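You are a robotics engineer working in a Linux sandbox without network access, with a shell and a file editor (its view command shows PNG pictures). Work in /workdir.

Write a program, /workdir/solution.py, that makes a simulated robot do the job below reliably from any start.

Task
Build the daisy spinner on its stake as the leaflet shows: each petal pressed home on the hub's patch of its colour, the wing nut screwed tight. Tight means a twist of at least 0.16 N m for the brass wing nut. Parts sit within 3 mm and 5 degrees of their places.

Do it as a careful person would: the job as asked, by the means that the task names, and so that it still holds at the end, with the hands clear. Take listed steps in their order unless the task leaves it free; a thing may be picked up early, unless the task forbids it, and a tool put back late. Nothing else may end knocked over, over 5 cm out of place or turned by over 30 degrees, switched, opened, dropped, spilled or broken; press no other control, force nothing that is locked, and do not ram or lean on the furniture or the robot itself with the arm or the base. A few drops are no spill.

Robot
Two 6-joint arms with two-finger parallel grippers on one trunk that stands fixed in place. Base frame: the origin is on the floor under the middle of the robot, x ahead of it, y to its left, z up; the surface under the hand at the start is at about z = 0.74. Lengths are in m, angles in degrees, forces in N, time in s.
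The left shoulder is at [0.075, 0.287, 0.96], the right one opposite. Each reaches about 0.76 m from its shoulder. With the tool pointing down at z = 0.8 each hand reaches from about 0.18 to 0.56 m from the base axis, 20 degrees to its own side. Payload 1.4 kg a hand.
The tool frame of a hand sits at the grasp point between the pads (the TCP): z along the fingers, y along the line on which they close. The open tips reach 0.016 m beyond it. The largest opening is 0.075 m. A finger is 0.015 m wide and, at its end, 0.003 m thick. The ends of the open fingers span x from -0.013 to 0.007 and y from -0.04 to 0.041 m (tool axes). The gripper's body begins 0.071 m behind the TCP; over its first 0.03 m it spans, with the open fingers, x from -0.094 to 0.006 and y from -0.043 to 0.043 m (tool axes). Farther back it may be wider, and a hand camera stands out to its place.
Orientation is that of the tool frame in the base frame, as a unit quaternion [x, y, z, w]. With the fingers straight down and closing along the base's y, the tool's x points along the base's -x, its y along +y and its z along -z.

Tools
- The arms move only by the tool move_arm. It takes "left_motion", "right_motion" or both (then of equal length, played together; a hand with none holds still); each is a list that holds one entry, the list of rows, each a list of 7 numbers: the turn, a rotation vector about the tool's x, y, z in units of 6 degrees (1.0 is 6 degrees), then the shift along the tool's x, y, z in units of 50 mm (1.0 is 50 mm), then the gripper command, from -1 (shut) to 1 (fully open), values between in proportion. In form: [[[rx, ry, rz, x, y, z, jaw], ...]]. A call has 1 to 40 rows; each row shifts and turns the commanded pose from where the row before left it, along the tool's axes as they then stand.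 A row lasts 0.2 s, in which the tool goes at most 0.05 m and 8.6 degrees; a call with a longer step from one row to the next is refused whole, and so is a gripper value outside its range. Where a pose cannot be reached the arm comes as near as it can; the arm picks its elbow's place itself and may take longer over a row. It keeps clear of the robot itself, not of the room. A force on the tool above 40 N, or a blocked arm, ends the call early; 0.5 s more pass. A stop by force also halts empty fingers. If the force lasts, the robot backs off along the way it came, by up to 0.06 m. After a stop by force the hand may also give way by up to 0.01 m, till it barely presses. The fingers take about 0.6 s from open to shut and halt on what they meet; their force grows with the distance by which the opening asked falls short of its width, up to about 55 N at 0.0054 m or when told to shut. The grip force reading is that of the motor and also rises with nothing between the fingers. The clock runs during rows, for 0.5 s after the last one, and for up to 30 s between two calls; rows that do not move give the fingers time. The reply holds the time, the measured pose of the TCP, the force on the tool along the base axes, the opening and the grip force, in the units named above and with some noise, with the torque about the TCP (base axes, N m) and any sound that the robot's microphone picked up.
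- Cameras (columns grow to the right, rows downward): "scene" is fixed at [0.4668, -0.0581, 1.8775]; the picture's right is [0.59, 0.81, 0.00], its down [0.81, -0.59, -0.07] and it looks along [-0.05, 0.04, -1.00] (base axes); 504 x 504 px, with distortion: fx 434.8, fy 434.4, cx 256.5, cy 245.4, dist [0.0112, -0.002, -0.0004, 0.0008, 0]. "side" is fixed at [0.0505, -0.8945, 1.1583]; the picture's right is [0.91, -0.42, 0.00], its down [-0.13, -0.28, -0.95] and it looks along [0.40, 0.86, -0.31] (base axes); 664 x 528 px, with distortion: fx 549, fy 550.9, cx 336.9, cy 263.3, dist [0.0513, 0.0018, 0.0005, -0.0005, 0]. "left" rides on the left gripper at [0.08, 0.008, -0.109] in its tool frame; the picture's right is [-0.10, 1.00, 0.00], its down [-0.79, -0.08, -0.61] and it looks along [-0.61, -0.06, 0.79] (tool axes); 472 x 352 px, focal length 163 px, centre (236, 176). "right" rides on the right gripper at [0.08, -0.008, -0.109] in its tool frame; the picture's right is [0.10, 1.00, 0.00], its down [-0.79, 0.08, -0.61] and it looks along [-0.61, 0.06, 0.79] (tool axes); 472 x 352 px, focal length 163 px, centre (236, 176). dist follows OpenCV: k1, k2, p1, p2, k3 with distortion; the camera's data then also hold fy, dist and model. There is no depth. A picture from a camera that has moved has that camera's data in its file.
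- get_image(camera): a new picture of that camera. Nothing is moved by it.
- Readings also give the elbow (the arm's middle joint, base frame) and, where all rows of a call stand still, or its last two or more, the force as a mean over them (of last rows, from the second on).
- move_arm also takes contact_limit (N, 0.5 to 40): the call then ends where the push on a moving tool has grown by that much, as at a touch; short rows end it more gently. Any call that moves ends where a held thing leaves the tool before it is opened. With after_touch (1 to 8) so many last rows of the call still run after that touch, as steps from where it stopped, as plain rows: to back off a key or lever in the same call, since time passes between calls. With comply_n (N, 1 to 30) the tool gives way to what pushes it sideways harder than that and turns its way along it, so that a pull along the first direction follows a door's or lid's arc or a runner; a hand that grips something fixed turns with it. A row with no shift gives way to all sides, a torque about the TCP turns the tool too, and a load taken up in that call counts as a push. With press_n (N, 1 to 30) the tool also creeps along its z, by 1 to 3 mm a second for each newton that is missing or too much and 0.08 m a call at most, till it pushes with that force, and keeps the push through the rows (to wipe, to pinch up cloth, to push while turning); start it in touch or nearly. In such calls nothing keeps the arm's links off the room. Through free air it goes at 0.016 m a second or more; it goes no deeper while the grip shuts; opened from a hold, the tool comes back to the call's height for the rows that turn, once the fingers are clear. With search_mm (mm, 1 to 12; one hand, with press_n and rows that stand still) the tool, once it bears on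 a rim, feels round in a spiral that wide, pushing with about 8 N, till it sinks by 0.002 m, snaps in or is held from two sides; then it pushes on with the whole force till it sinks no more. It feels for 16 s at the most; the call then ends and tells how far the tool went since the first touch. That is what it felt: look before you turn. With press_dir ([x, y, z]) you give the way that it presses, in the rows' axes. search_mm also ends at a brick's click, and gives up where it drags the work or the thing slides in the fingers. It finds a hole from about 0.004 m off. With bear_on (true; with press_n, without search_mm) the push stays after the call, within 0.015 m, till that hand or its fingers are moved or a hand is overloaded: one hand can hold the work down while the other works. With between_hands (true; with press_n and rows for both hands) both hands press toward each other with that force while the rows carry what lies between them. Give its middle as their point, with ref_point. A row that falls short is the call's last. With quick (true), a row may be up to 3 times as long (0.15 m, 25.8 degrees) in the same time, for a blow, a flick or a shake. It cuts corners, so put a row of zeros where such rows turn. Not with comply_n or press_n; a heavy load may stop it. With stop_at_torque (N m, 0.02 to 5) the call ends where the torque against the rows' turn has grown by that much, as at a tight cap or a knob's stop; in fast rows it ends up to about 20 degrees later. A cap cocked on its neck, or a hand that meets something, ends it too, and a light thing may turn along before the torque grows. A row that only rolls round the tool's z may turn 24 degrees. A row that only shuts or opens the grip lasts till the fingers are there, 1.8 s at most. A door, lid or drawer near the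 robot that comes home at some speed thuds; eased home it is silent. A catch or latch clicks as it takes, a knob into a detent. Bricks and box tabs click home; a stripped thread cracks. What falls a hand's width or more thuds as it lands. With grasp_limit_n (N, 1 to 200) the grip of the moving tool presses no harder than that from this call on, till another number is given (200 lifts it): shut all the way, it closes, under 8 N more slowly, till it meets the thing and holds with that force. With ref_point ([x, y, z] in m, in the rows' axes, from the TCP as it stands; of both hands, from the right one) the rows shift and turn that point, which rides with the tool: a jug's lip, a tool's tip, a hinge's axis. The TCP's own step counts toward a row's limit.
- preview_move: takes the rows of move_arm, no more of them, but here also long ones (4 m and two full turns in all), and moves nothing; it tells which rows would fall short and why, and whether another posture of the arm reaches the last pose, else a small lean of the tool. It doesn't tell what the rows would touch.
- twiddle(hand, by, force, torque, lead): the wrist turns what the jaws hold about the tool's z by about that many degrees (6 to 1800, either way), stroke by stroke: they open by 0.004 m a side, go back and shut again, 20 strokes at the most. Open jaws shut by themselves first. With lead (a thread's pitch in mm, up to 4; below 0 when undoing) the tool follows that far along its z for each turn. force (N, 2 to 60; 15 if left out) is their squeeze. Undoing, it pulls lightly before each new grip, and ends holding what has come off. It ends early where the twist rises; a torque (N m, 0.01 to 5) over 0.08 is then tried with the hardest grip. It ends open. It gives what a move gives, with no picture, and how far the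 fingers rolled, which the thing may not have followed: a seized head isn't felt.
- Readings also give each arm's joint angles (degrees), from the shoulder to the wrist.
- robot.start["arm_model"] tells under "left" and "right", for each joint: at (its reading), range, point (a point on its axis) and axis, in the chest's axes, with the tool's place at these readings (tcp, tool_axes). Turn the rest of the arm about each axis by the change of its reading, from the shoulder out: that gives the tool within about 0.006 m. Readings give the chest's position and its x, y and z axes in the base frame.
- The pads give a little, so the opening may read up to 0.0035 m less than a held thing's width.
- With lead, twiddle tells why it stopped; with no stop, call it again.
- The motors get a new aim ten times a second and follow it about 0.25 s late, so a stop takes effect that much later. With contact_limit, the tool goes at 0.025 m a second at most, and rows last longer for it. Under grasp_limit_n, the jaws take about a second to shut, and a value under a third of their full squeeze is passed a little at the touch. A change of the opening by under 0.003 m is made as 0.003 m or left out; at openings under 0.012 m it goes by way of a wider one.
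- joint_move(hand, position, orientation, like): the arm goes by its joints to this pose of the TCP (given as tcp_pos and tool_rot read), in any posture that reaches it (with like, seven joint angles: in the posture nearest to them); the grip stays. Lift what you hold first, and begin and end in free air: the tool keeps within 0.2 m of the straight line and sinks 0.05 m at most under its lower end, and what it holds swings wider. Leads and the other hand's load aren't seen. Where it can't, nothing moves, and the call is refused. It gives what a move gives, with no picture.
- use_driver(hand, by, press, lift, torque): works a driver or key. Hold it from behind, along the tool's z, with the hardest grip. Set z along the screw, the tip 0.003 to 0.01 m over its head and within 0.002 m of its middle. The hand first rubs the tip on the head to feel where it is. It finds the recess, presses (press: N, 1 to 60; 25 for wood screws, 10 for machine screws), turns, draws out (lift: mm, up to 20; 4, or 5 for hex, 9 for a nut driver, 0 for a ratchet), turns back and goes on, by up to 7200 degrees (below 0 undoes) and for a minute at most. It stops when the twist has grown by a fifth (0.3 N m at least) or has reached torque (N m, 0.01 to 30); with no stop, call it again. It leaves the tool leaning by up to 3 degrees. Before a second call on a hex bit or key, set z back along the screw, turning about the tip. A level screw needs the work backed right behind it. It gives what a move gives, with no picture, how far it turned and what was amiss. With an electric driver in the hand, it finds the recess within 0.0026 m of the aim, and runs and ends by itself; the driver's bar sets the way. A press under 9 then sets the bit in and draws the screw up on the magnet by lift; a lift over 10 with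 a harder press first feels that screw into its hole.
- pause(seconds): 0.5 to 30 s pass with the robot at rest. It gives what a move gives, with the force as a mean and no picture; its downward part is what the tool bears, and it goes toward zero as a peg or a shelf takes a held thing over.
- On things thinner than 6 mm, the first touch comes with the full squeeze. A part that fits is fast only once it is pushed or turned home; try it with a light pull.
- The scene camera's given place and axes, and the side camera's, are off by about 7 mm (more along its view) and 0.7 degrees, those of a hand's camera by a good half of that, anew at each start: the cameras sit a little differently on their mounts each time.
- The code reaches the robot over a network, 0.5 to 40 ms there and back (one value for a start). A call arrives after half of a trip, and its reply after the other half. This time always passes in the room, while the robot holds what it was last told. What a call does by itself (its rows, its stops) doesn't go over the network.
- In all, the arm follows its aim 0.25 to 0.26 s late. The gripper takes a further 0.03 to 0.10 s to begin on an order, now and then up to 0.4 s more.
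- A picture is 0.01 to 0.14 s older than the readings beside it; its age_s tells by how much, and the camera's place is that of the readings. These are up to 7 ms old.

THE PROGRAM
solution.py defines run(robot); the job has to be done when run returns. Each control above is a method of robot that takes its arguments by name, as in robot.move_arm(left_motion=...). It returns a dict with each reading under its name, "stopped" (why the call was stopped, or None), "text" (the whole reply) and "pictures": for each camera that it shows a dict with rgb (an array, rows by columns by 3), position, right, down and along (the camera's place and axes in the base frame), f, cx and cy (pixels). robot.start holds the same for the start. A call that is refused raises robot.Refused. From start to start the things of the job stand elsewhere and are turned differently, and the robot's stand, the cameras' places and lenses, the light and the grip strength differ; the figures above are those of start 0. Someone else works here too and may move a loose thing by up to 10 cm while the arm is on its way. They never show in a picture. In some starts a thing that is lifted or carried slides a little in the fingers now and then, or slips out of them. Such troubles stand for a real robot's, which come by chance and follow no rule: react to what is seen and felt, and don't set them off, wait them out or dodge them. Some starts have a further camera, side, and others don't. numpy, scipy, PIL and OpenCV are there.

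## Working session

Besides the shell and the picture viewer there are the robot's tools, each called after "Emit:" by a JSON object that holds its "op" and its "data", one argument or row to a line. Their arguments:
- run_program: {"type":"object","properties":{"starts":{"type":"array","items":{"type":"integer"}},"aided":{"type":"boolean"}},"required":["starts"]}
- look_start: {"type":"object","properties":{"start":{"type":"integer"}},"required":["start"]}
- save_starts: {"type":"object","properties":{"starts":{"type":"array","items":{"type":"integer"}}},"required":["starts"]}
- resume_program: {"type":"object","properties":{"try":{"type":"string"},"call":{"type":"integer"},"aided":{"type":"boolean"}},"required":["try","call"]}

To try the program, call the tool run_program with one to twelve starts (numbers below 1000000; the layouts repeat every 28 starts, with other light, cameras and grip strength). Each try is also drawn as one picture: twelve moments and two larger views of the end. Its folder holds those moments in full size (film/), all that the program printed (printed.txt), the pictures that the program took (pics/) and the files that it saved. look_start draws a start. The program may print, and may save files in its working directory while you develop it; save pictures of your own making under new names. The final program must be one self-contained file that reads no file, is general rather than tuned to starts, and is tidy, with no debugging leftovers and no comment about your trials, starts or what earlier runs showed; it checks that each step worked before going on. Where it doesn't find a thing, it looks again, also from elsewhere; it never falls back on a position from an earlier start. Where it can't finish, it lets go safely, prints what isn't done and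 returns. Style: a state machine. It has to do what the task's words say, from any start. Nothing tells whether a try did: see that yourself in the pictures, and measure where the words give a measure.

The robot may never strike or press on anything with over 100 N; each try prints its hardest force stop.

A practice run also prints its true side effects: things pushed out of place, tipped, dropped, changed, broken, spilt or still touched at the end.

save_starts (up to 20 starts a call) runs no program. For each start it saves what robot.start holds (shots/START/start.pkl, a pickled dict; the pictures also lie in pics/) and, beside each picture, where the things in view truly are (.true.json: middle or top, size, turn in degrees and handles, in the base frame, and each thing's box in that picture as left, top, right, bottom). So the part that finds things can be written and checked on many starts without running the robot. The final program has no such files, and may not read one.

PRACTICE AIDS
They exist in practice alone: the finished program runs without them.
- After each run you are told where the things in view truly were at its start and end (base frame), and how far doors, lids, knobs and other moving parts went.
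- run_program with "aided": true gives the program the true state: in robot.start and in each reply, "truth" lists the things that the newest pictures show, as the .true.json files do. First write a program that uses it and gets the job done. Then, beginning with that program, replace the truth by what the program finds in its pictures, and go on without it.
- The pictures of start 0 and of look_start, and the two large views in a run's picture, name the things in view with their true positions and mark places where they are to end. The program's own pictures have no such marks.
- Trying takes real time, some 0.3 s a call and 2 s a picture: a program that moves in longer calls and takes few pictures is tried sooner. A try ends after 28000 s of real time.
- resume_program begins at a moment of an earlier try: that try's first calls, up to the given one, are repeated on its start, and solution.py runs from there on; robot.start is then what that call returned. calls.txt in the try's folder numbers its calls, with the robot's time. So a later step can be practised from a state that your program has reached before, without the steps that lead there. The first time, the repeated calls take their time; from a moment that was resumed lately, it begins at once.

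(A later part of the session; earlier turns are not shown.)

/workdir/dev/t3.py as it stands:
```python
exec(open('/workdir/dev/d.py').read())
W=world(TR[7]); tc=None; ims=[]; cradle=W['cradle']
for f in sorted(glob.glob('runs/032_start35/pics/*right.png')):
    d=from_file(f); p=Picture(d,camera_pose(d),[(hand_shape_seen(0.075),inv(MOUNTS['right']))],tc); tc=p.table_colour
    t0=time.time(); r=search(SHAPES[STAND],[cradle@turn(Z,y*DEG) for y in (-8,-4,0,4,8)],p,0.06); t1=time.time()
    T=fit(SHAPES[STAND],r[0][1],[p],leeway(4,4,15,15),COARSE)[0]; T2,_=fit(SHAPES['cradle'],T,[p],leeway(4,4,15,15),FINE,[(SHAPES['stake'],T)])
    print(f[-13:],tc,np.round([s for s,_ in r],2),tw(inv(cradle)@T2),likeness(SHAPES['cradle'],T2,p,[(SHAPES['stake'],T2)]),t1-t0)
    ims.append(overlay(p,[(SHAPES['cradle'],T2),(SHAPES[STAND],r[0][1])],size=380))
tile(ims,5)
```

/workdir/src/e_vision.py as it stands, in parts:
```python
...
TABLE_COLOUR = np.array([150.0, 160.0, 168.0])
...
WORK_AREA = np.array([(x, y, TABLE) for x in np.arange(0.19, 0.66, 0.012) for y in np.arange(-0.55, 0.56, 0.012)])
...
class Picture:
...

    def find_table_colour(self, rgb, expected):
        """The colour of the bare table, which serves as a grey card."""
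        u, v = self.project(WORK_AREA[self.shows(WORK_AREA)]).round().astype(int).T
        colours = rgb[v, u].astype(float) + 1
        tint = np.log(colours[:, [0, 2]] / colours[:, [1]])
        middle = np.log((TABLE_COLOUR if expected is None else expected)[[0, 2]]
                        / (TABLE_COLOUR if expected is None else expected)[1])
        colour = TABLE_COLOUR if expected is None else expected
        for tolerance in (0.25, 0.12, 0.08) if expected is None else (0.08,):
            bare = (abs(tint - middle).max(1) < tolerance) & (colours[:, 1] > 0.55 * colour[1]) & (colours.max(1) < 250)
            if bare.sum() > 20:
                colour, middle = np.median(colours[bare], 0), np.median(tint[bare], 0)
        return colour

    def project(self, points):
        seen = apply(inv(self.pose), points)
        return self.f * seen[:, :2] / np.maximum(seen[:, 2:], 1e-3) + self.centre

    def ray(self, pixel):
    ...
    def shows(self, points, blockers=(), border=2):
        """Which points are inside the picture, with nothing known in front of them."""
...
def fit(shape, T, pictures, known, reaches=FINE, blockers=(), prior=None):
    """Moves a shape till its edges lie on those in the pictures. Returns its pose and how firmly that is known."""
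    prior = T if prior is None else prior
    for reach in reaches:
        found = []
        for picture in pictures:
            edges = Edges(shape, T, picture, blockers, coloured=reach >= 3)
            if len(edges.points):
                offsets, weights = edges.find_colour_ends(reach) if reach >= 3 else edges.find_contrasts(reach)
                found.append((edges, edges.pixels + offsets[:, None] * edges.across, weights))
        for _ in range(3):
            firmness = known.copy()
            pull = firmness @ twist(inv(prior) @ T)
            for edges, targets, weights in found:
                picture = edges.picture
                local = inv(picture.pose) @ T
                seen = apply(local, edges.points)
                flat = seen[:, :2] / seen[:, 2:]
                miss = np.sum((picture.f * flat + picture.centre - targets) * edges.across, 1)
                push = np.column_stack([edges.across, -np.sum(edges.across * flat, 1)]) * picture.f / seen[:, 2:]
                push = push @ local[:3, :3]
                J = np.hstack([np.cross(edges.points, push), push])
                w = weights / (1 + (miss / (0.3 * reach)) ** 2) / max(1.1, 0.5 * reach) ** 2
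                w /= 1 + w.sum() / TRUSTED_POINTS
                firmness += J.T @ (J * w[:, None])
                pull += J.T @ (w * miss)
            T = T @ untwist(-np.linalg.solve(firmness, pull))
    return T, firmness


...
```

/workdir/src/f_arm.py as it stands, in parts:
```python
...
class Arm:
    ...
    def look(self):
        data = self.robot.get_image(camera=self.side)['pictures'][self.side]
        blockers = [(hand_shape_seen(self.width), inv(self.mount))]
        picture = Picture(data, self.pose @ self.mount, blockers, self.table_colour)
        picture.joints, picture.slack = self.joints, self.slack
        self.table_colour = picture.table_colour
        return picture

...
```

View /workdir/view/a.png

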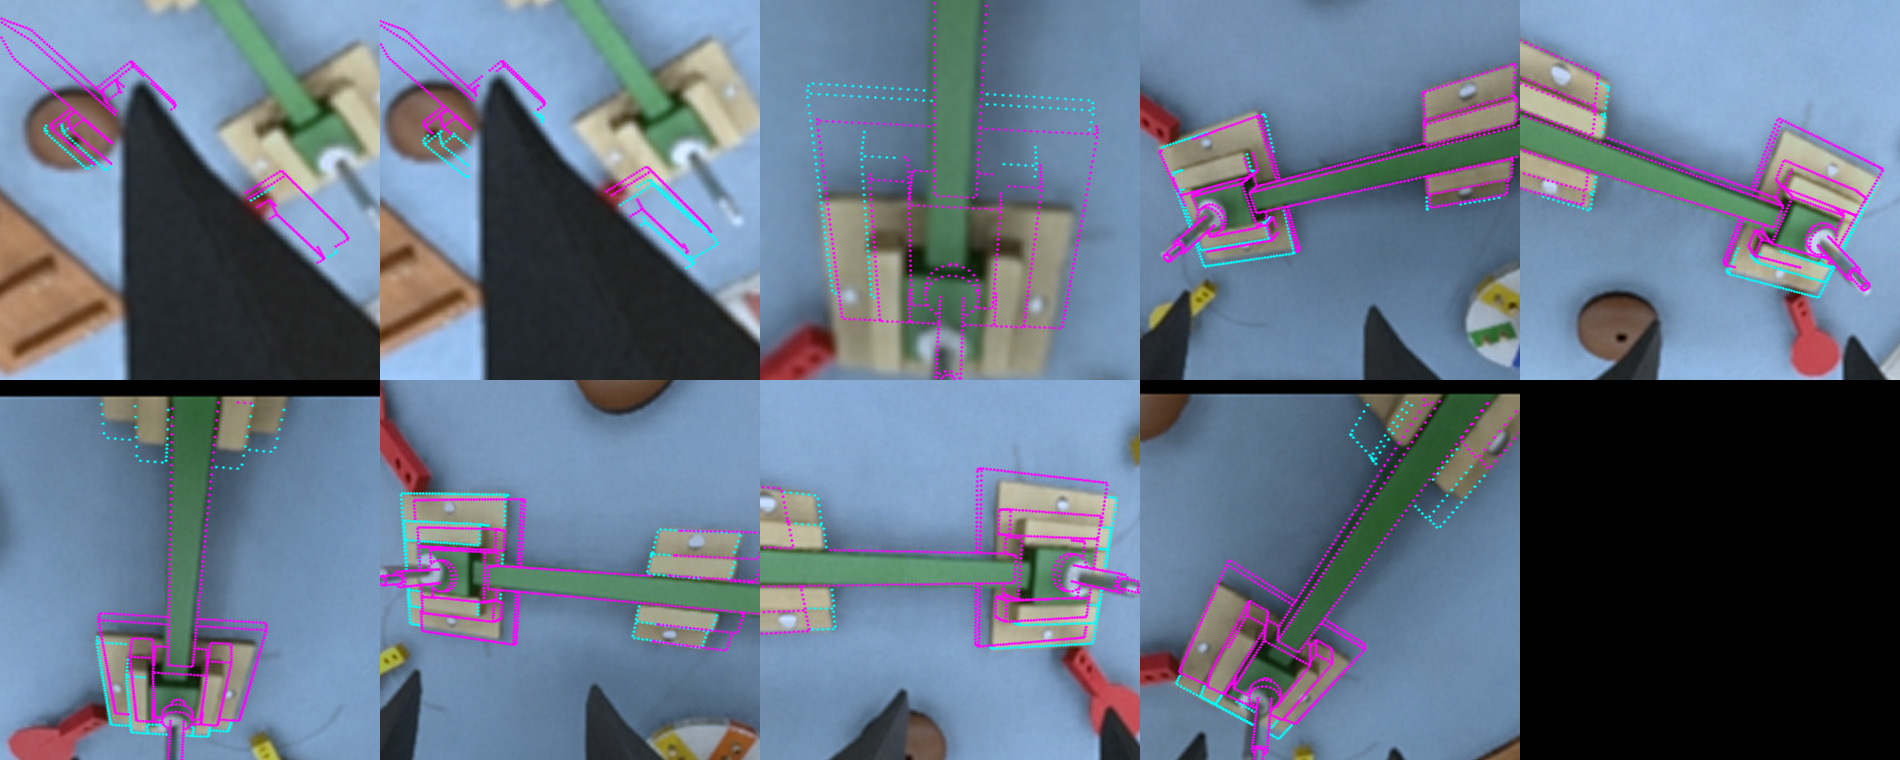

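```bash
cd /workdir && python3 - <<'EOF'
s=open('src/e_vision.py').read()
a=s.index('    def find_table_colour'); b=s.index('    def project')
s=s[:a]+'''    def find_table_colour(self, rgb, expected):
        """The colour of the bare table, which serves as a grey card. It is the bluest of the large pale surfaces."""
        def tint(colours):
            return np.log(colours[..., ::2] / colours[..., 1:2])

        u, v = self.project(WORK_AREA[self.shows(WORK_AREA)]).round().astype(int).T
        colours = rgb[v, u].astype(float) + 1
        colour = TABLE_COLOUR if expected is None else expected
        colours = colours[(colours[:, 1] > 0.55 * colour[1]) & (abs(tint(colours) - tint(colour)).max(1) < 0.3)]
        if expected is None and len(colours):
            colour = colours[np.argsort(colours[:, 2] / colours[:, 0])[int(0.75 * len(colours))]]
        for _ in range(2 if expected is None else 1):
            bare = abs(tint(colours) - tint(colour)).max(1) < 0.08
            if bare.sum() > 20:
                colour = np.median(colours[bare], 0)
        return colour

'''+s[b:]
open('src/e_vision.py','w').write(s)
s=open('src/f_arm.py').read()
s=s.replace("        self.table_colour = picture.table_colour\n","")
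open('src/f_arm.py','w').write(s)
s=open('src/i_body.py').read()
s=s.replace("""        for picture in pictures:
            picture.pose""","""        arm.table_colour = np.median([picture.table_colour for picture in pictures], axis=0)
        for picture in pictures:
            picture.pose""")
open('src/i_body.py','w').write(s)
EOF
sed -i 's/; tc=p.table_colour/; tc_=p.table_colour/; s/f\[-13:\],tc,/f[-13:],tc_,/' dev/t3.py; python3 dev/t3.py
```

```text
000_right.png [174. 199. 207.] [0.35 0.33 0.16 0.11 0.01] [ 0.01 -0.42  3.16 -0.68 12.75 -7.39] (0.8339181049830727, 0.9067357512953368) 0.04907584190368652
002_right.png [163. 187. 194.] [0.36 0.34 0.16 0.12 0.02] [ 0.11 -0.7   3.13  0.53 12.61 -8.65] (0.8425900914820726, 0.9067357512953368) 0.035109519958496094
080_right.png [168. 192. 200.] [0.31 0.28 0.18 0.15 0.06] [-1.06 -0.43  2.75  5.47  0.28 -2.16] (0.9212693735963746, 0.7225130890052356) 0.05710911750793457
083_right.png [159. 183. 190.] [0.47 0.45 0.23 0.17 0.08] [-0.56 -0.19  2.87  5.2   4.36 -0.24] (0.8817855394186186, 0.8811881188118812) 0.06599044799804688
087_right.png [181. 206. 213.] [0.5  0.38 0.24 0.1  0.03] [-1.3  -0.51  2.46  2.53 -1.23 -1.93] (0.912115015204162, 0.8861386138613861) 0.09878373146057129
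090_right.png [169. 194. 201.] [0.19 0.19 0.11 0.1  0.03] [-1.18 -0.6   2.61  6.57  1.69 -0.36] (0.9501741500132803, 0.6421052631578947) 0.15085887908935547
094_right.png [166. 191. 200.] [0.45 0.43 0.2  0.17 0.08] [-0.92 -0.07  2.74  5.22  4.29  0.03] (0.9178168089147236, 0.8811881188118812) 0.06680107116699219
098_right.png [164. 186. 194.] [ 0.45  0.39  0.21  0.12 -0.01] [-1.29 -0.79  2.31  2.76 -0.27 -4.46] (0.9419478658397892, 0.8811881188118812) 0.08382821083068848
101_right.png [160. 184. 192.] [0.28 0.27 0.17 0.17 0.08] [-0.37 -1.06  2.79  5.96  4.81 -0.95] (0.8335983458844427, 0.7303370786516854) 0.125657320022583
```

Emit:
{"op": "run_program", "data": {
  "starts": [35,30,32,33,36,37,38,39,46,51,52,47],
  "aided": true
}}

```text
start 35: the program ran to its end; ended at 144 s after 104 calls; force stops 0; side effects: none; picture: runs/033_start35/film.png
truly, at the start (base frame, m): spinner hub middle [0.257, 0.066, 0.752], turned -114.0 degrees; daisy centre middle [0.483, -0.022, 0.748], turned -46.0 degrees; red petal middle [0.583, 0.104, 0.749], turned 2.0 degrees; orange petal middle [0.331, 0.36, 0.771], turned 74.0 degrees; yellow petal middle [0.477, 0.264, 0.748], turned -45.0 degrees; green petal middle [0.241, 0.273, 0.771], turned -46.0 degrees; blue petal middle [0.552, -0.216, 0.748], turned 129.0 degrees; purple petal middle [0.285, 0.315, 0.771], turned -166.0 degrees; brass wing nut middle [0.446, -0.176, 0.748], turned -5.0 degrees; left petal rack middle [0.292, 0.31, 0.754], turned 134.0 degrees; spinner stake middle [0.394, 0.041, 0.787], turned -45.0 degrees; daisy spinner leaflet middle [0.691, 0.294, 0.873], turned -46.0 degrees; right petal rack middle [0.622, -0.057, 0.754], turned -45.0 degrees
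truly, at the end (base frame, m): spinner hub middle [0.257, 0.066, 0.752], turned -114.0 degrees; daisy centre middle [0.483, -0.022, 0.748], turned -46.0 degrees; red petal middle [0.583, 0.104, 0.749], turned 2.0 degrees; orange petal middle [0.331, 0.36, 0.771], turned 74.0 degrees; yellow petal middle [0.477, 0.264, 0.748], turned -45.0 degrees; green petal middle [0.241, 0.273, 0.771], turned -46.0 degrees; blue petal middle [0.552, -0.216, 0.748], turned 129.0 degrees; purple petal middle [0.285, 0.315, 0.771], turned -166.0 degrees; brass wing nut middle [0.446, -0.176, 0.748], turned -5.0 degrees; right petal rack middle [0.622, -0.057, 0.754], turned -45.0 degrees; spinner stake middle [0.394, 0.041, 0.787], turned -45.0 degrees; clay pot middle [0.297, 0.764, 0.795], turned -45.0 degrees; left petal rack middle [0.292, 0.31, 0.754], turned 134.0 degrees
mount [0.93, 0.94]
left 7 [ 0.48  0.    0.3   7.94 -1.3  -1.14] [32.67  6.48 -5.75] 36.8
{'hub': 2, 'yellow': 2, 'orange': 2, 'red': 2, 'purple': 2, 'green': 2} 85.5
right 7 [-0.62  0.49  0.02 -0.27  0.69  2.3 ] [-4.72 -0.98  4.95] 122.0
{'hub': 2, 'yellow': 2, 'orange': 2, 'red': 2, 'purple': 2, 'green': 2, 'blue': 2, 'centre': 2, 'nut': 2} 144.2
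cpu 4.745723785

start 30: the program ran to its end; ended at 155 s after 104 calls; force stops 0; side effects: none; picture: runs/033_start30/film.png
truly, at the start (base frame, m): spinner hub middle [0.283, 0.261, 0.752], turned -97.0 degrees; daisy centre middle [0.36, -0.097, 0.748], turned 41.0 degrees; red petal middle [0.551, -0.08, 0.748], turned -178.0 degrees; orange petal middle [0.573, 0.091, 0.748], turned 158.0 degrees; yellow petal middle [0.475, -0.341, 0.748], turned 99.0 degrees; green petal middle [0.26, 0.118, 0.748], turned 41.0 degrees; blue petal middle [0.45, 0.092, 0.749], turned 20.0 degrees; purple petal middle [0.553, 0.295, 0.76], turned -167.0 degrees; brass wing nut middle [0.276, -0.18, 0.748], turned -81.0 degrees; spinner stake middle [0.358, 0.0, 0.787], turned -90.0 degrees; left petal rack middle [0.531, 0.252, 0.754], turned 90.0 degrees; right petal rack middle [0.521, -0.236, 0.754], turned -92.0 degrees
truly, at the end (base frame, m): spinner hub middle [0.283, 0.261, 0.752], turned -97.0 degrees; daisy centre middle [0.36, -0.097, 0.748], turned 41.0 degrees; red petal middle [0.551, -0.08, 0.748], turned -178.0 degrees; orange petal middle [0.573, 0.091, 0.748], turned 158.0 degrees; yellow petal middle [0.475, -0.341, 0.748], turned 99.0 degrees; green petal middle [0.26, 0.118, 0.748], turned 41.0 degrees; blue petal middle [0.45, 0.092, 0.749], turned 20.0 degrees; purple petal middle [0.553, 0.295, 0.76], turned -167.0 degrees; brass wing nut middle [0.276, -0.18, 0.748], turned -81.0 degrees; spinner stake middle [0.358, 0.0, 0.787], turned -90.0 degrees; right petal rack middle [0.521, -0.236, 0.754], turned -92.0 degrees
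mount [0.86, 0.93]
left 7 [-0.15 -0.08  0.89  1.39 -0.49  2.85] [11.13  2.42  3.72] 40.2
{'hub': 2, 'orange': 2, 'purple': 2, 'blue': 2, 'green': 2} 83.9
right 7 [ 0.13 -0.27  0.52 -0.34 -1.15 -1.34] [-0.33  1.87  1.1 ] 122.0
{'hub': 2, 'orange': 2, 'purple': 2, 'blue': 2, 'green': 2, 'yellow': 2, 'red': 2, 'centre': 2, 'nut': 2} 154.6
cpu 4.971304815

start 32: the program ran to its end; ended at 141 s after 103 calls; force stops 0; side effects: none; picture: runs/033_start32/film.png
truly, at the start (base frame, m): spinner hub middle [0.521, 0.204, 0.752], turned 99.0 degrees; daisy centre middle [0.621, 0.105, 0.748], turned 5.0 degrees; red petal middle [0.416, -0.342, 0.758], turned 171.0 degrees; orange petal middle [0.729, -0.022, 0.748], turned 137.0 degrees; yellow petal middle [0.291, -0.197, 0.748], turned 121.0 degrees; green petal middle [0.369, -0.001, 0.748], turned -84.0 degrees; blue petal middle [0.552, -0.192, 0.748], turned -8.0 degrees; purple petal middle [0.665, 0.119, 0.748], turned 3.0 degrees; brass wing nut middle [0.414, 0.167, 0.748], turned -14.0 degrees; right petal rack middle [0.403, -0.269, 0.754], turned -129.0 degrees; spinner stake middle [0.465, 0.03, 0.787], turned -135.0 degrees; daisy spinner leaflet middle [0.699, -0.323, 0.873], turned -133.0 degrees
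truly, at the end (base frame, m): spinner hub middle [0.521, 0.204, 0.752], turned 99.0 degrees; daisy centre middle [0.621, 0.105, 0.748], turned 5.0 degrees; red petal middle [0.416, -0.342, 0.758], turned 171.0 degrees; orange petal middle [0.729, -0.022, 0.748], turned 137.0 degrees; yellow petal middle [0.291, -0.197, 0.748], turned 121.0 degrees; green petal middle [0.369, -0.001, 0.748], turned -84.0 degrees; blue petal middle [0.552, -0.192, 0.748], turned -8.0 degrees; purple petal middle [0.665, 0.119, 0.748], turned 3.0 degrees; brass wing nut middle [0.414, 0.167, 0.748], turned -14.0 degrees; spinner stake middle [0.465, 0.03, 0.787], turned -135.0 degrees; right petal rack middle [0.403, -0.269, 0.754], turned -129.0 degrees; left petal rack middle [0.741, 0.143, 0.754], turned 35.0 degrees; daisy spinner leaflet middle [0.699, -0.323, 0.873], turned -133.0 degrees
mount [0.84, 0.92]
left 7 [ 0.1   0.13  0.08 -2.07  0.09 -2.29] [-10.3    3.     4.28] 33.0
{'hub': 2, 'purple': 2, 'centre': 2, 'nut': 2} 61.6
right 7 [ 0.78  0.72 -0.8  -4.14 -1.02  1.72] [-19.35  -7.75   6.65] 99.0
{'hub': 2, 'purple': 2, 'centre': 2, 'nut': 2, 'yellow': 2, 'orange': 2, 'red': 2, 'blue': 2, 'green': 2} 140.7
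cpu 5.151710026

start 33: the program ran to its end; ended at 139 s after 103 calls; force stops 0; side effects: none; picture: runs/033_start33/film.png
truly, at the start (base frame, m): spinner hub middle [0.376, 0.385, 0.752], turned -170.0 degrees; daisy centre middle [0.332, 0.004, 0.748], turned 20.0 degrees; red petal middle [0.386, 0.001, 0.75], turned 140.0 degrees; orange petal middle [0.61, 0.319, 0.771], turned -3.0 degrees; yellow petal middle [0.363, -0.247, 0.749], turned -10.0 degrees; green petal middle [0.505, 0.387, 0.771], turned -123.0 degrees; blue petal middle [0.615, 0.002, 0.748], turned 106.0 degrees; purple petal middle [0.556, 0.354, 0.771], turned 117.0 degrees; brass wing nut middle [0.558, 0.155, 0.748], turned -81.0 degrees; right petal rack middle [0.442, -0.155, 0.754], turned -101.0 degrees; spinner stake middle [0.458, 0.1, 0.787], turned -90.0 degrees; left petal rack middle [0.552, 0.346, 0.754], turned 57.0 degrees
truly, at the end (base frame, m): spinner hub middle [0.376, 0.385, 0.752], turned -170.0 degrees; daisy centre middle [0.332, 0.004, 0.748], turned 20.0 degrees; red petal middle [0.386, 0.001, 0.75], turned 140.0 degrees; orange petal middle [0.61, 0.319, 0.771], turned -3.0 degrees; yellow petal middle [0.363, -0.247, 0.749], turned -10.0 degrees; green petal middle [0.505, 0.387, 0.771], turned -123.0 degrees; blue petal middle [0.615, 0.002, 0.748], turned 106.0 degrees; purple petal middle [0.556, 0.354, 0.771], turned 117.0 degrees; brass wing nut middle [0.558, 0.155, 0.748], turned -81.0 degrees; right petal rack middle [0.442, -0.155, 0.754], turned -101.0 degrees; spinner stake middle [0.458, 0.1, 0.787], turned -90.0 degrees; left petal rack middle [0.552, 0.346, 0.754], turned 57.0 degrees
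mount [0.93, 0.9]
left 7 [ 0.05  0.29  0.32  4.   -0.49 -0.83] [17.62  4.4   1.35] 32.7
{'hub': 2, 'orange': 2, 'purple': 2, 'green': 2, 'nut': 2} 73.5
right 7 [-0.9  -0.14 -0.01  1.14  2.03 -3.12] [ 0.99  0.7  -2.06] 108.8
{'hub': 2, 'orange': 2, 'purple': 2, 'green': 2, 'nut': 2, 'yellow': 2, 'red': 2, 'blue': 2, 'centre': 2} 138.8
cpu 5.05485959

start 36: the program ran to its end; ended at 147 s after 103 calls; force stops 0; side effects: none; picture: runs/033_start36/film.png
truly, at the start (base frame, m): spinner hub middle [0.35, 0.201, 0.752], turned -98.0 degrees; daisy centre middle [0.427, 0.002, 0.748], turned 167.0 degrees; red petal middle [0.394, -0.033, 0.748], turned 176.0 degrees; orange petal middle [0.674, 0.215, 0.748], turned -96.0 degrees; yellow petal middle [0.354, -0.222, 0.754], turned 57.0 degrees; green petal middle [0.361, 0.387, 0.751], turned -28.0 degrees; blue petal middle [0.581, -0.2, 0.75], turned -27.0 degrees; purple petal middle [0.497, 0.359, 0.771], turned 136.0 degrees; brass wing nut middle [0.668, 0.125, 0.748], turned -47.0 degrees; right petal rack middle [0.444, -0.164, 0.754], turned -74.0 degrees; spinner stake middle [0.457, 0.1, 0.787], turned -90.0 degrees; left petal rack middle [0.496, 0.35, 0.754], turned 76.0 degrees
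truly, at the end (base frame, m): spinner hub middle [0.35, 0.201, 0.752], turned -98.0 degrees; daisy centre middle [0.427, 0.002, 0.748], turned 167.0 degrees; red petal middle [0.394, -0.033, 0.748], turned 176.0 degrees; orange petal middle [0.674, 0.215, 0.748], turned -96.0 degrees; yellow petal middle [0.354, -0.222, 0.754], turned 57.0 degrees; green petal middle [0.361, 0.387, 0.751], turned -28.0 degrees; blue petal middle [0.581, -0.2, 0.75], turned -27.0 degrees; purple petal middle [0.497, 0.359, 0.771], turned 136.0 degrees; brass wing nut middle [0.668, 0.125, 0.748], turned -47.0 degrees; right petal rack middle [0.444, -0.164, 0.754], turned -74.0 degrees; spinner stake middle [0.457, 0.1, 0.787], turned -90.0 degrees; left petal rack middle [0.496, 0.35, 0.754], turned 76.0 degrees
mount [0.94, 0.92]
left 7 [-0.26 -0.11  0.41 -0.59  0.15 -0.2 ] [-1.07  3.32  2.92] 34.0
{'hub': 2, 'orange': 2, 'purple': 2, 'green': 2, 'nut': 2} 74.6
right 7 [-0.35  0.57 -0.88  2.68  0.95 -1.95] [ 4.6  -1.42 -0.33] 110.2
{'hub': 2, 'orange': 2, 'purple': 2, 'green': 2, 'nut': 2, 'yellow': 2, 'red': 2, 'blue': 2, 'centre': 2} 147.1
cpu 5.319536653

start 37: the program ran to its end; ended at 147 s after 103 calls; force stops 0; side effects: none; picture: runs/033_start37/film.png
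truly, at the start (base frame, m): spinner hub middle [0.321, 0.382, 0.752], turned -47.0 degrees; daisy centre middle [0.617, 0.02, 0.748], turned -84.0 degrees; red petal middle [0.638, -0.017, 0.748], turned -122.0 degrees; orange petal middle [0.688, 0.379, 0.748], turned -180.0 degrees; yellow petal middle [0.542, 0.233, 0.748], turned 105.0 degrees; green petal middle [0.47, 0.453, 0.771], turned -101.0 degrees; blue petal middle [0.383, 0.013, 0.748], turned 128.0 degrees; purple petal middle [0.676, 0.234, 0.748], turned 16.0 degrees; brass wing nut middle [0.385, 0.28, 0.748], turned 0.0 degrees; spinner stake middle [0.458, 0.15, 0.787], turned -90.0 degrees; left petal rack middle [0.529, 0.432, 0.754], turned 79.0 degrees; right petal rack middle [0.48, -0.107, 0.754], turned -109.0 degrees
truly, at the end (base frame, m): spinner hub middle [0.361, 0.449, 0.752], turned -46.0 degrees; daisy centre middle [0.617, 0.02, 0.748], turned -84.0 degrees; red petal middle [0.638, -0.017, 0.748], turned -122.0 degrees; orange petal middle [0.688, 0.379, 0.748], turned -180.0 degrees; yellow petal middle [0.542, 0.233, 0.748], turned 105.0 degrees; green petal middle [0.47, 0.453, 0.771], turned -101.0 degrees; blue petal middle [0.383, 0.013, 0.748], turned 128.0 degrees; purple petal middle [0.676, 0.234, 0.748], turned 16.0 degrees; brass wing nut middle [0.385, 0.28, 0.748], turned 0.0 degrees; spinner stake middle [0.458, 0.15, 0.787], turned -90.0 degrees; right petal rack middle [0.48, -0.107, 0.754], turned -109.0 degrees; daisy spinner leaflet middle [0.86, 0.117, 0.873], turned -90.0 degrees; left petal rack middle [0.529, 0.432, 0.754], turned 79.0 degrees
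mount [0.91, 0.96]
left 7 [ 0.05 -0.04  0.31  1.68 -1.65  1.46] [8.76 5.85 0.7 ] 33.1
{'hub': 2, 'yellow': 2, 'orange': 2, 'red': 2, 'purple': 2, 'green': 2, 'nut': 2} 93.0
right 7 [ 0.56 -0.21  0.06 -1.12 -1.18 -5.02] [-5.16  0.59 -1.96] 129.4
{'hub': 2, 'yellow': 2, 'orange': 2, 'red': 2, 'purple': 2, 'green': 2, 'nut': 2, 'blue': 2, 'centre': 2} 146.6
cpu 5.109627353

start 38: the program ran to its end; ended at 147 s after 106 calls; force stops 0; side effects: none; picture: runs/033_start38/film.png
truly, at the start (base frame, m): spinner hub middle [0.241, 0.267, 0.752], turned 129.0 degrees; daisy centre middle [0.382, -0.062, 0.748], turned 4.0 degrees; red petal middle [0.593, 0.004, 0.748], turned -96.0 degrees; orange petal middle [0.585, 0.268, 0.748], turned 5.0 degrees; yellow petal middle [0.256, -0.15, 0.748], turned 105.0 degrees; green petal middle [0.389, 0.377, 0.75], turned 54.0 degrees; blue petal middle [0.447, -0.257, 0.763], turned 36.0 degrees; purple petal middle [0.459, 0.149, 0.748], turned 89.0 degrees; brass wing nut middle [0.511, -0.037, 0.748], turned -135.0 degrees; right petal rack middle [0.459, -0.213, 0.754], turned -69.0 degrees; spinner stake middle [0.358, 0.05, 0.787], turned -90.0 degrees; left petal rack middle [0.417, 0.272, 0.754], turned 92.0 degrees
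truly, at the end (base frame, m): spinner hub middle [0.241, 0.267, 0.752], turned 129.0 degrees; daisy centre middle [0.382, -0.062, 0.748], turned 4.0 degrees; red petal middle [0.593, 0.004, 0.748], turned -96.0 degrees; orange petal middle [0.585, 0.268, 0.748], turned 5.0 degrees; yellow petal middle [0.256, -0.15, 0.748], turned 105.0 degrees; green petal middle [0.389, 0.377, 0.75], turned 54.0 degrees; blue petal middle [0.447, -0.257, 0.763], turned 36.0 degrees; purple petal middle [0.459, 0.149, 0.748], turned 89.0 degrees; brass wing nut middle [0.511, -0.037, 0.748], turned -135.0 degrees; spinner stake middle [0.358, 0.05, 0.787], turned -90.0 degrees; right petal rack middle [0.459, -0.213, 0.754], turned -69.0 degrees; daisy spinner leaflet middle [0.768, -0.009, 0.873], turned -92.0 degrees; left petal rack middle [0.417, 0.272, 0.754], turned 92.0 degrees
mount [0.95, 0.96]
left 7 [-1.06 -0.42  1.04  0.3   2.2  -0.45] [7.76 1.65 2.86] 39.4
{'hub': 2, 'orange': 2, 'red': 2, 'purple': 2, 'green': 2} 78.9
right 7 [ 0.72  0.15  0.32  0.62 -1.12 -0.54] [ 6.9  -2.54  2.51] 114.5
{'hub': 2, 'orange': 2, 'red': 2, 'purple': 2, 'green': 2, 'yellow': 2, 'blue': 2, 'centre': 2, 'nut': 2} 146.9
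cpu 5.193483915

start 39: the program ran to its end; ended at 156 s after 104 calls; force stops 0; side effects: none; picture: runs/033_start39/film.png
truly, at the start (base frame, m): spinner hub middle [0.287, 0.107, 0.752], turned 136.0 degrees; daisy centre middle [0.277, -0.123, 0.748], turned 97.0 degrees; red petal middle [0.592, -0.019, 0.748], turned 101.0 degrees; orange petal middle [0.522, 0.256, 0.771], turned 25.0 degrees; yellow petal middle [0.238, -0.153, 0.749], turned -47.0 degrees; green petal middle [0.288, 0.262, 0.748], turned -129.0 degrees; blue petal middle [0.435, -0.093, 0.749], turned -155.0 degrees; purple petal middle [0.422, 0.095, 0.749], turned 178.0 degrees; brass wing nut middle [0.26, -0.302, 0.748], turned 49.0 degrees; right petal rack middle [0.45, -0.23, 0.754], turned -90.0 degrees; spinner stake middle [0.358, 0.0, 0.787], turned -90.0 degrees; left petal rack middle [0.459, 0.253, 0.754], turned 85.0 degrees
truly, at the end (base frame, m): spinner hub middle [0.287, 0.107, 0.752], turned 136.0 degrees; daisy centre middle [0.277, -0.123, 0.748], turned 97.0 degrees; red petal middle [0.592, -0.019, 0.748], turned 101.0 degrees; orange petal middle [0.522, 0.256, 0.771], turned 25.0 degrees; yellow petal middle [0.238, -0.153, 0.749], turned -47.0 degrees; green petal middle [0.288, 0.262, 0.748], turned -129.0 degrees; blue petal middle [0.435, -0.093, 0.749], turned -155.0 degrees; purple petal middle [0.422, 0.095, 0.749], turned 178.0 degrees; brass wing nut middle [0.26, -0.302, 0.748], turned 49.0 degrees; right petal rack middle [0.45, -0.23, 0.754], turned -90.0 degrees; spinner stake middle [0.358, 0.0, 0.787], turned -90.0 degrees; left petal rack middle [0.459, 0.253, 0.754], turned 85.0 degrees
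mount [0.93, 0.96]
left 7 [-0.36 -0.    0.35  2.71  0.47  0.65] [13.14  3.38  0.67] 40.1
{'hub': 2, 'orange': 2, 'purple': 2, 'green': 2} 77.0
right 7 [ 0.61 -0.17  0.4  -0.89 -0.57 -0.39] [ 0.39 -2.84  2.22] 116.5
{'hub': 2, 'orange': 2, 'purple': 2, 'green': 2, 'yellow': 2, 'red': 2, 'blue': 2, 'centre': 2, 'nut': 2} 156.1
cpu 5.250542577

start 46: the program ran to its end; ended at 132 s after 104 calls; force stops 0; side effects: none; picture: runs/033_start46/film.png
truly, at the start (base frame, m): spinner hub middle [0.3, 0.164, 0.752], turned -154.0 degrees; daisy centre middle [0.242, -0.219, 0.748], turned 137.0 degrees; red petal middle [0.379, -0.305, 0.748], turned -66.0 degrees; orange petal middle [0.558, 0.326, 0.756], turned -145.0 degrees; yellow petal middle [0.31, -0.146, 0.748], turned -155.0 degrees; green petal middle [0.304, 0.342, 0.748], turned -70.0 degrees; blue petal middle [0.555, -0.119, 0.748], turned -114.0 degrees; purple petal middle [0.465, 0.138, 0.749], turned 180.0 degrees; brass wing nut middle [0.401, -0.051, 0.748], turned -9.0 degrees; right petal rack middle [0.465, -0.211, 0.754], turned -81.0 degrees; left petal rack middle [0.461, 0.303, 0.754], turned 89.0 degrees; spinner stake middle [0.358, 0.05, 0.787], turned -90.0 degrees
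truly, at the end (base frame, m): spinner hub middle [0.3, 0.164, 0.752], turned -154.0 degrees; daisy centre middle [0.242, -0.219, 0.748], turned 137.0 degrees; red petal middle [0.379, -0.305, 0.748], turned -66.0 degrees; orange petal middle [0.558, 0.326, 0.756], turned -145.0 degrees; yellow petal middle [0.31, -0.146, 0.748], turned -155.0 degrees; green petal middle [0.304, 0.342, 0.748], turned -70.0 degrees; blue petal middle [0.555, -0.119, 0.748], turned -114.0 degrees; purple petal middle [0.465, 0.138, 0.749], turned 180.0 degrees; brass wing nut middle [0.401, -0.051, 0.748], turned -9.0 degrees; spinner stake middle [0.358, 0.05, 0.787], turned -90.0 degrees; right petal rack middle [0.465, -0.211, 0.754], turned -81.0 degrees; daisy spinner leaflet middle [0.761, 0.022, 0.873], turned -92.0 degrees; left petal rack middle [0.461, 0.303, 0.754], turned 89.0 degrees
mount [0.95, 0.95]
left 7 [ 1.05 -0.15  0.92  0.57 -4.37 -1.52] [7.08 9.02 2.77] 37.7
{'hub': 2, 'orange': 2, 'purple': 2, 'green': 2} 66.7
right 7 [ 0.26  0.1   0.31  4.29 -1.48  0.5 ] [15.23  1.4   0.66] 100.3
{'hub': 2, 'orange': 2, 'purple': 2, 'green': 2, 'yellow': 2, 'red': 2, 'blue': 2, 'centre': 2, 'nut': 2} 131.7
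cpu 4.92499861

start 51: the program ran to its end; ended at 141 s after 104 calls; force stops 0; side effects: none; picture: runs/033_start51/film.png
truly, at the start (base frame, m): spinner hub middle [0.325, 0.209, 0.752], turned -96.0 degrees; daisy centre middle [0.24, -0.143, 0.748], turned -134.0 degrees; red petal middle [0.549, -0.188, 0.756], turned -79.0 degrees; orange petal middle [0.464, 0.365, 0.771], turned 29.0 degrees; yellow petal middle [0.228, -0.059, 0.748], turned 57.0 degrees; green petal middle [0.271, 0.414, 0.748], turned -107.0 degrees; blue petal middle [0.542, -0.039, 0.748], turned -80.0 degrees; purple petal middle [0.501, 0.186, 0.748], turned 73.0 degrees; brass wing nut middle [0.356, -0.019, 0.748], turned -11.0 degrees; spinner stake middle [0.357, 0.1, 0.787], turned -90.0 degrees; right petal rack middle [0.455, -0.136, 0.754], turned -83.0 degrees; left petal rack middle [0.4, 0.358, 0.754], turned 89.0 degrees; daisy spinner leaflet middle [0.733, 0.106, 0.873], turned -87.0 degrees
truly, at the end (base frame, m): spinner hub middle [0.325, 0.209, 0.752], turned -96.0 degrees; daisy centre middle [0.245, -0.228, 0.748], turned -139.0 degrees; red petal middle [0.549, -0.188, 0.756], turned -79.0 degrees; orange petal middle [0.464, 0.365, 0.771], turned 29.0 degrees; yellow petal middle [0.228, -0.059, 0.748], turned 57.0 degrees; green petal middle [0.271, 0.414, 0.748], turned -107.0 degrees; blue petal middle [0.542, -0.039, 0.748], turned -80.0 degrees; purple petal middle [0.501, 0.186, 0.748], turned 73.0 degrees; brass wing nut middle [0.356, -0.019, 0.748], turned -11.0 degrees; spinner stake middle [0.357, 0.1, 0.787], turned -90.0 degrees; right petal rack middle [0.455, -0.136, 0.754], turned -83.0 degrees;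 left petal rack middle [0.4, 0.358, 0.754], turned 89.0 degrees; daisy spinner leaflet middle [0.733, 0.106, 0.873], turned -87.0 degrees
mount [0.95, 0.95]
left 7 [-0.21 -0.29  0.76  2.55 -0.48  1.03] [14.48  3.06  0.21] 37.5
{'hub': 2, 'orange': 2, 'purple': 2, 'green': 2} 67.8
right 7 [ 0.18  0.62  0.19 -1.65  0.64  1.03] [-3.56 -7.19  5.8 ] 102.8
{'hub': 2, 'orange': 2, 'purple': 2, 'green': 2, 'yellow': 2, 'red': 2, 'blue': 2, 'centre': 2, 'nut': 2} 140.8
cpu 4.954121994

start 52: the program ran to its end; ended at 140 s after 104 calls; force stops 0; side effects: none; picture: runs/033_start52/film.png
truly, at the start (base frame, m): spinner hub middle [0.208, 0.193, 0.752], turned 86.0 degrees; daisy centre middle [0.238, 0.326, 0.748], turned 61.0 degrees; red petal middle [0.353, -0.003, 0.748], turned 134.0 degrees; orange petal middle [0.531, 0.205, 0.748], turned 174.0 degrees; yellow petal middle [0.543, -0.108, 0.748], turned 0.0 degrees; green petal middle [0.361, 0.376, 0.771], turned -96.0 degrees; blue petal middle [0.206, -0.08, 0.748], turned -2.0 degrees; purple petal middle [0.472, 0.45, 0.751], turned 120.0 degrees; brass wing nut middle [0.364, 0.15, 0.748], turned 166.0 degrees; spinner stake middle [0.308, 0.1, 0.787], turned -90.0 degrees; right petal rack middle [0.4, -0.13, 0.754], turned -90.0 degrees; left petal rack middle [0.421, 0.361, 0.754], turned 84.0 degrees
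truly, at the end (base frame, m): spinner hub middle [0.208, 0.193, 0.752], turned 86.0 degrees; daisy centre middle [0.238, 0.326, 0.748], turned 61.0 degrees; red petal middle [0.353, -0.003, 0.748], turned 134.0 degrees; orange petal middle [0.531, 0.205, 0.748], turned 174.0 degrees; yellow petal middle [0.543, -0.108, 0.748], turned 0.0 degrees; green petal middle [0.361, 0.376, 0.771], turned -96.0 degrees; blue petal middle [0.206, -0.08, 0.748], turned -2.0 degrees; purple petal middle [0.472, 0.45, 0.751], turned 120.0 degrees; brass wing nut middle [0.364, 0.15, 0.748], turned 166.0 degrees; right petal rack middle [0.4, -0.13, 0.754], turned -90.0 degrees; spinner stake middle [0.308, 0.1, 0.787], turned -90.0 degrees; left petal rack middle [0.421, 0.361, 0.754], turned 84.0 degrees
mount [0.94, 0.95]
left 7 [ 0.75 -0.06  0.31 -1.32 -2.02  1.41] [-4.62  1.12  3.19] 40.5
{'hub': 2, 'orange': 2, 'purple': 2, 'green': 2, 'centre': 2, 'nut': 2} 84.7
right 7 [ 0.06  0.43  0.59  2.94 -0.59  4.85] [14.6  -4.71  0.59] 120.8
{'hub': 2, 'orange': 2, 'purple': 2, 'green': 2, 'centre': 2, 'nut': 2, 'yellow': 2, 'red': 2, 'blue': 2} 139.8
cpu 4.851102354

start 47: the program ran to its end; ended at 144 s after 103 calls; force stops 0; side effects: none; picture: runs/033_start47/film.png
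truly, at the start (base frame, m): spinner hub middle [0.404, 0.159, 0.752], turned 152.0 degrees; daisy centre middle [0.437, -0.062, 0.748], turned 155.0 degrees; red petal middle [0.429, -0.209, 0.771], turned -80.0 degrees; orange petal middle [0.395, 0.397, 0.748], turned -174.0 degrees; yellow petal middle [0.441, -0.032, 0.758], turned 70.0 degrees; green petal middle [0.591, 0.17, 0.748], turned 15.0 degrees; blue petal middle [0.548, -0.277, 0.748], turned -29.0 degrees; purple petal middle [0.506, 0.319, 0.771], turned 143.0 degrees; brass wing nut middle [0.592, -0.052, 0.748], turned 161.0 degrees; right petal rack middle [0.428, -0.2, 0.754], turned -80.0 degrees; left petal rack middle [0.506, 0.311, 0.754], turned 83.0 degrees; spinner stake middle [0.457, 0.05, 0.787], turned -90.0 degrees
truly, at the end (base frame, m): spinner hub middle [0.404, 0.159, 0.752], turned 152.0 degrees; daisy centre middle [0.437, -0.062, 0.748], turned 155.0 degrees; red petal middle [0.429, -0.209, 0.771], turned -80.0 degrees; orange petal middle [0.395, 0.397, 0.748], turned -174.0 degrees; yellow petal middle [0.441, -0.032, 0.758], turned 70.0 degrees; green petal middle [0.591, 0.17, 0.748], turned 15.0 degrees; blue petal middle [0.548, -0.277, 0.748], turned -29.0 degrees; purple petal middle [0.506, 0.319, 0.771], turned 143.0 degrees; brass wing nut middle [0.592, -0.052, 0.748], turned 161.0 degrees; spinner stake middle [0.457, 0.05, 0.787], turned -90.0 degrees; right petal rack middle [0.428, -0.2, 0.754], turned -80.0 degrees; daisy spinner leaflet middle [0.834, 0.053, 0.873], turned -84.0 degrees; left petal rack middle [0.506, 0.311, 0.754], turned 83.0 degrees
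mount [0.94, 0.93]
left 7 [-0.37 -0.23  0.47  3.49  0.75 -1.16] [14.52  3.04 -1.07] 33.3
{'hub': 2, 'orange': 2, 'purple': 2, 'green': 2} 66.8
right 7 [-0.69  0.42 -0.33  3.64  2.26 -1.3 ] [11.33 -3.9  -2.08] 101.6
{'hub': 2, 'orange': 2, 'purple': 2, 'green': 2, 'yellow': 2, 'red': 2, 'blue': 2, 'centre': 2, 'nut': 2} 143.6
cpu 4.87674598
```

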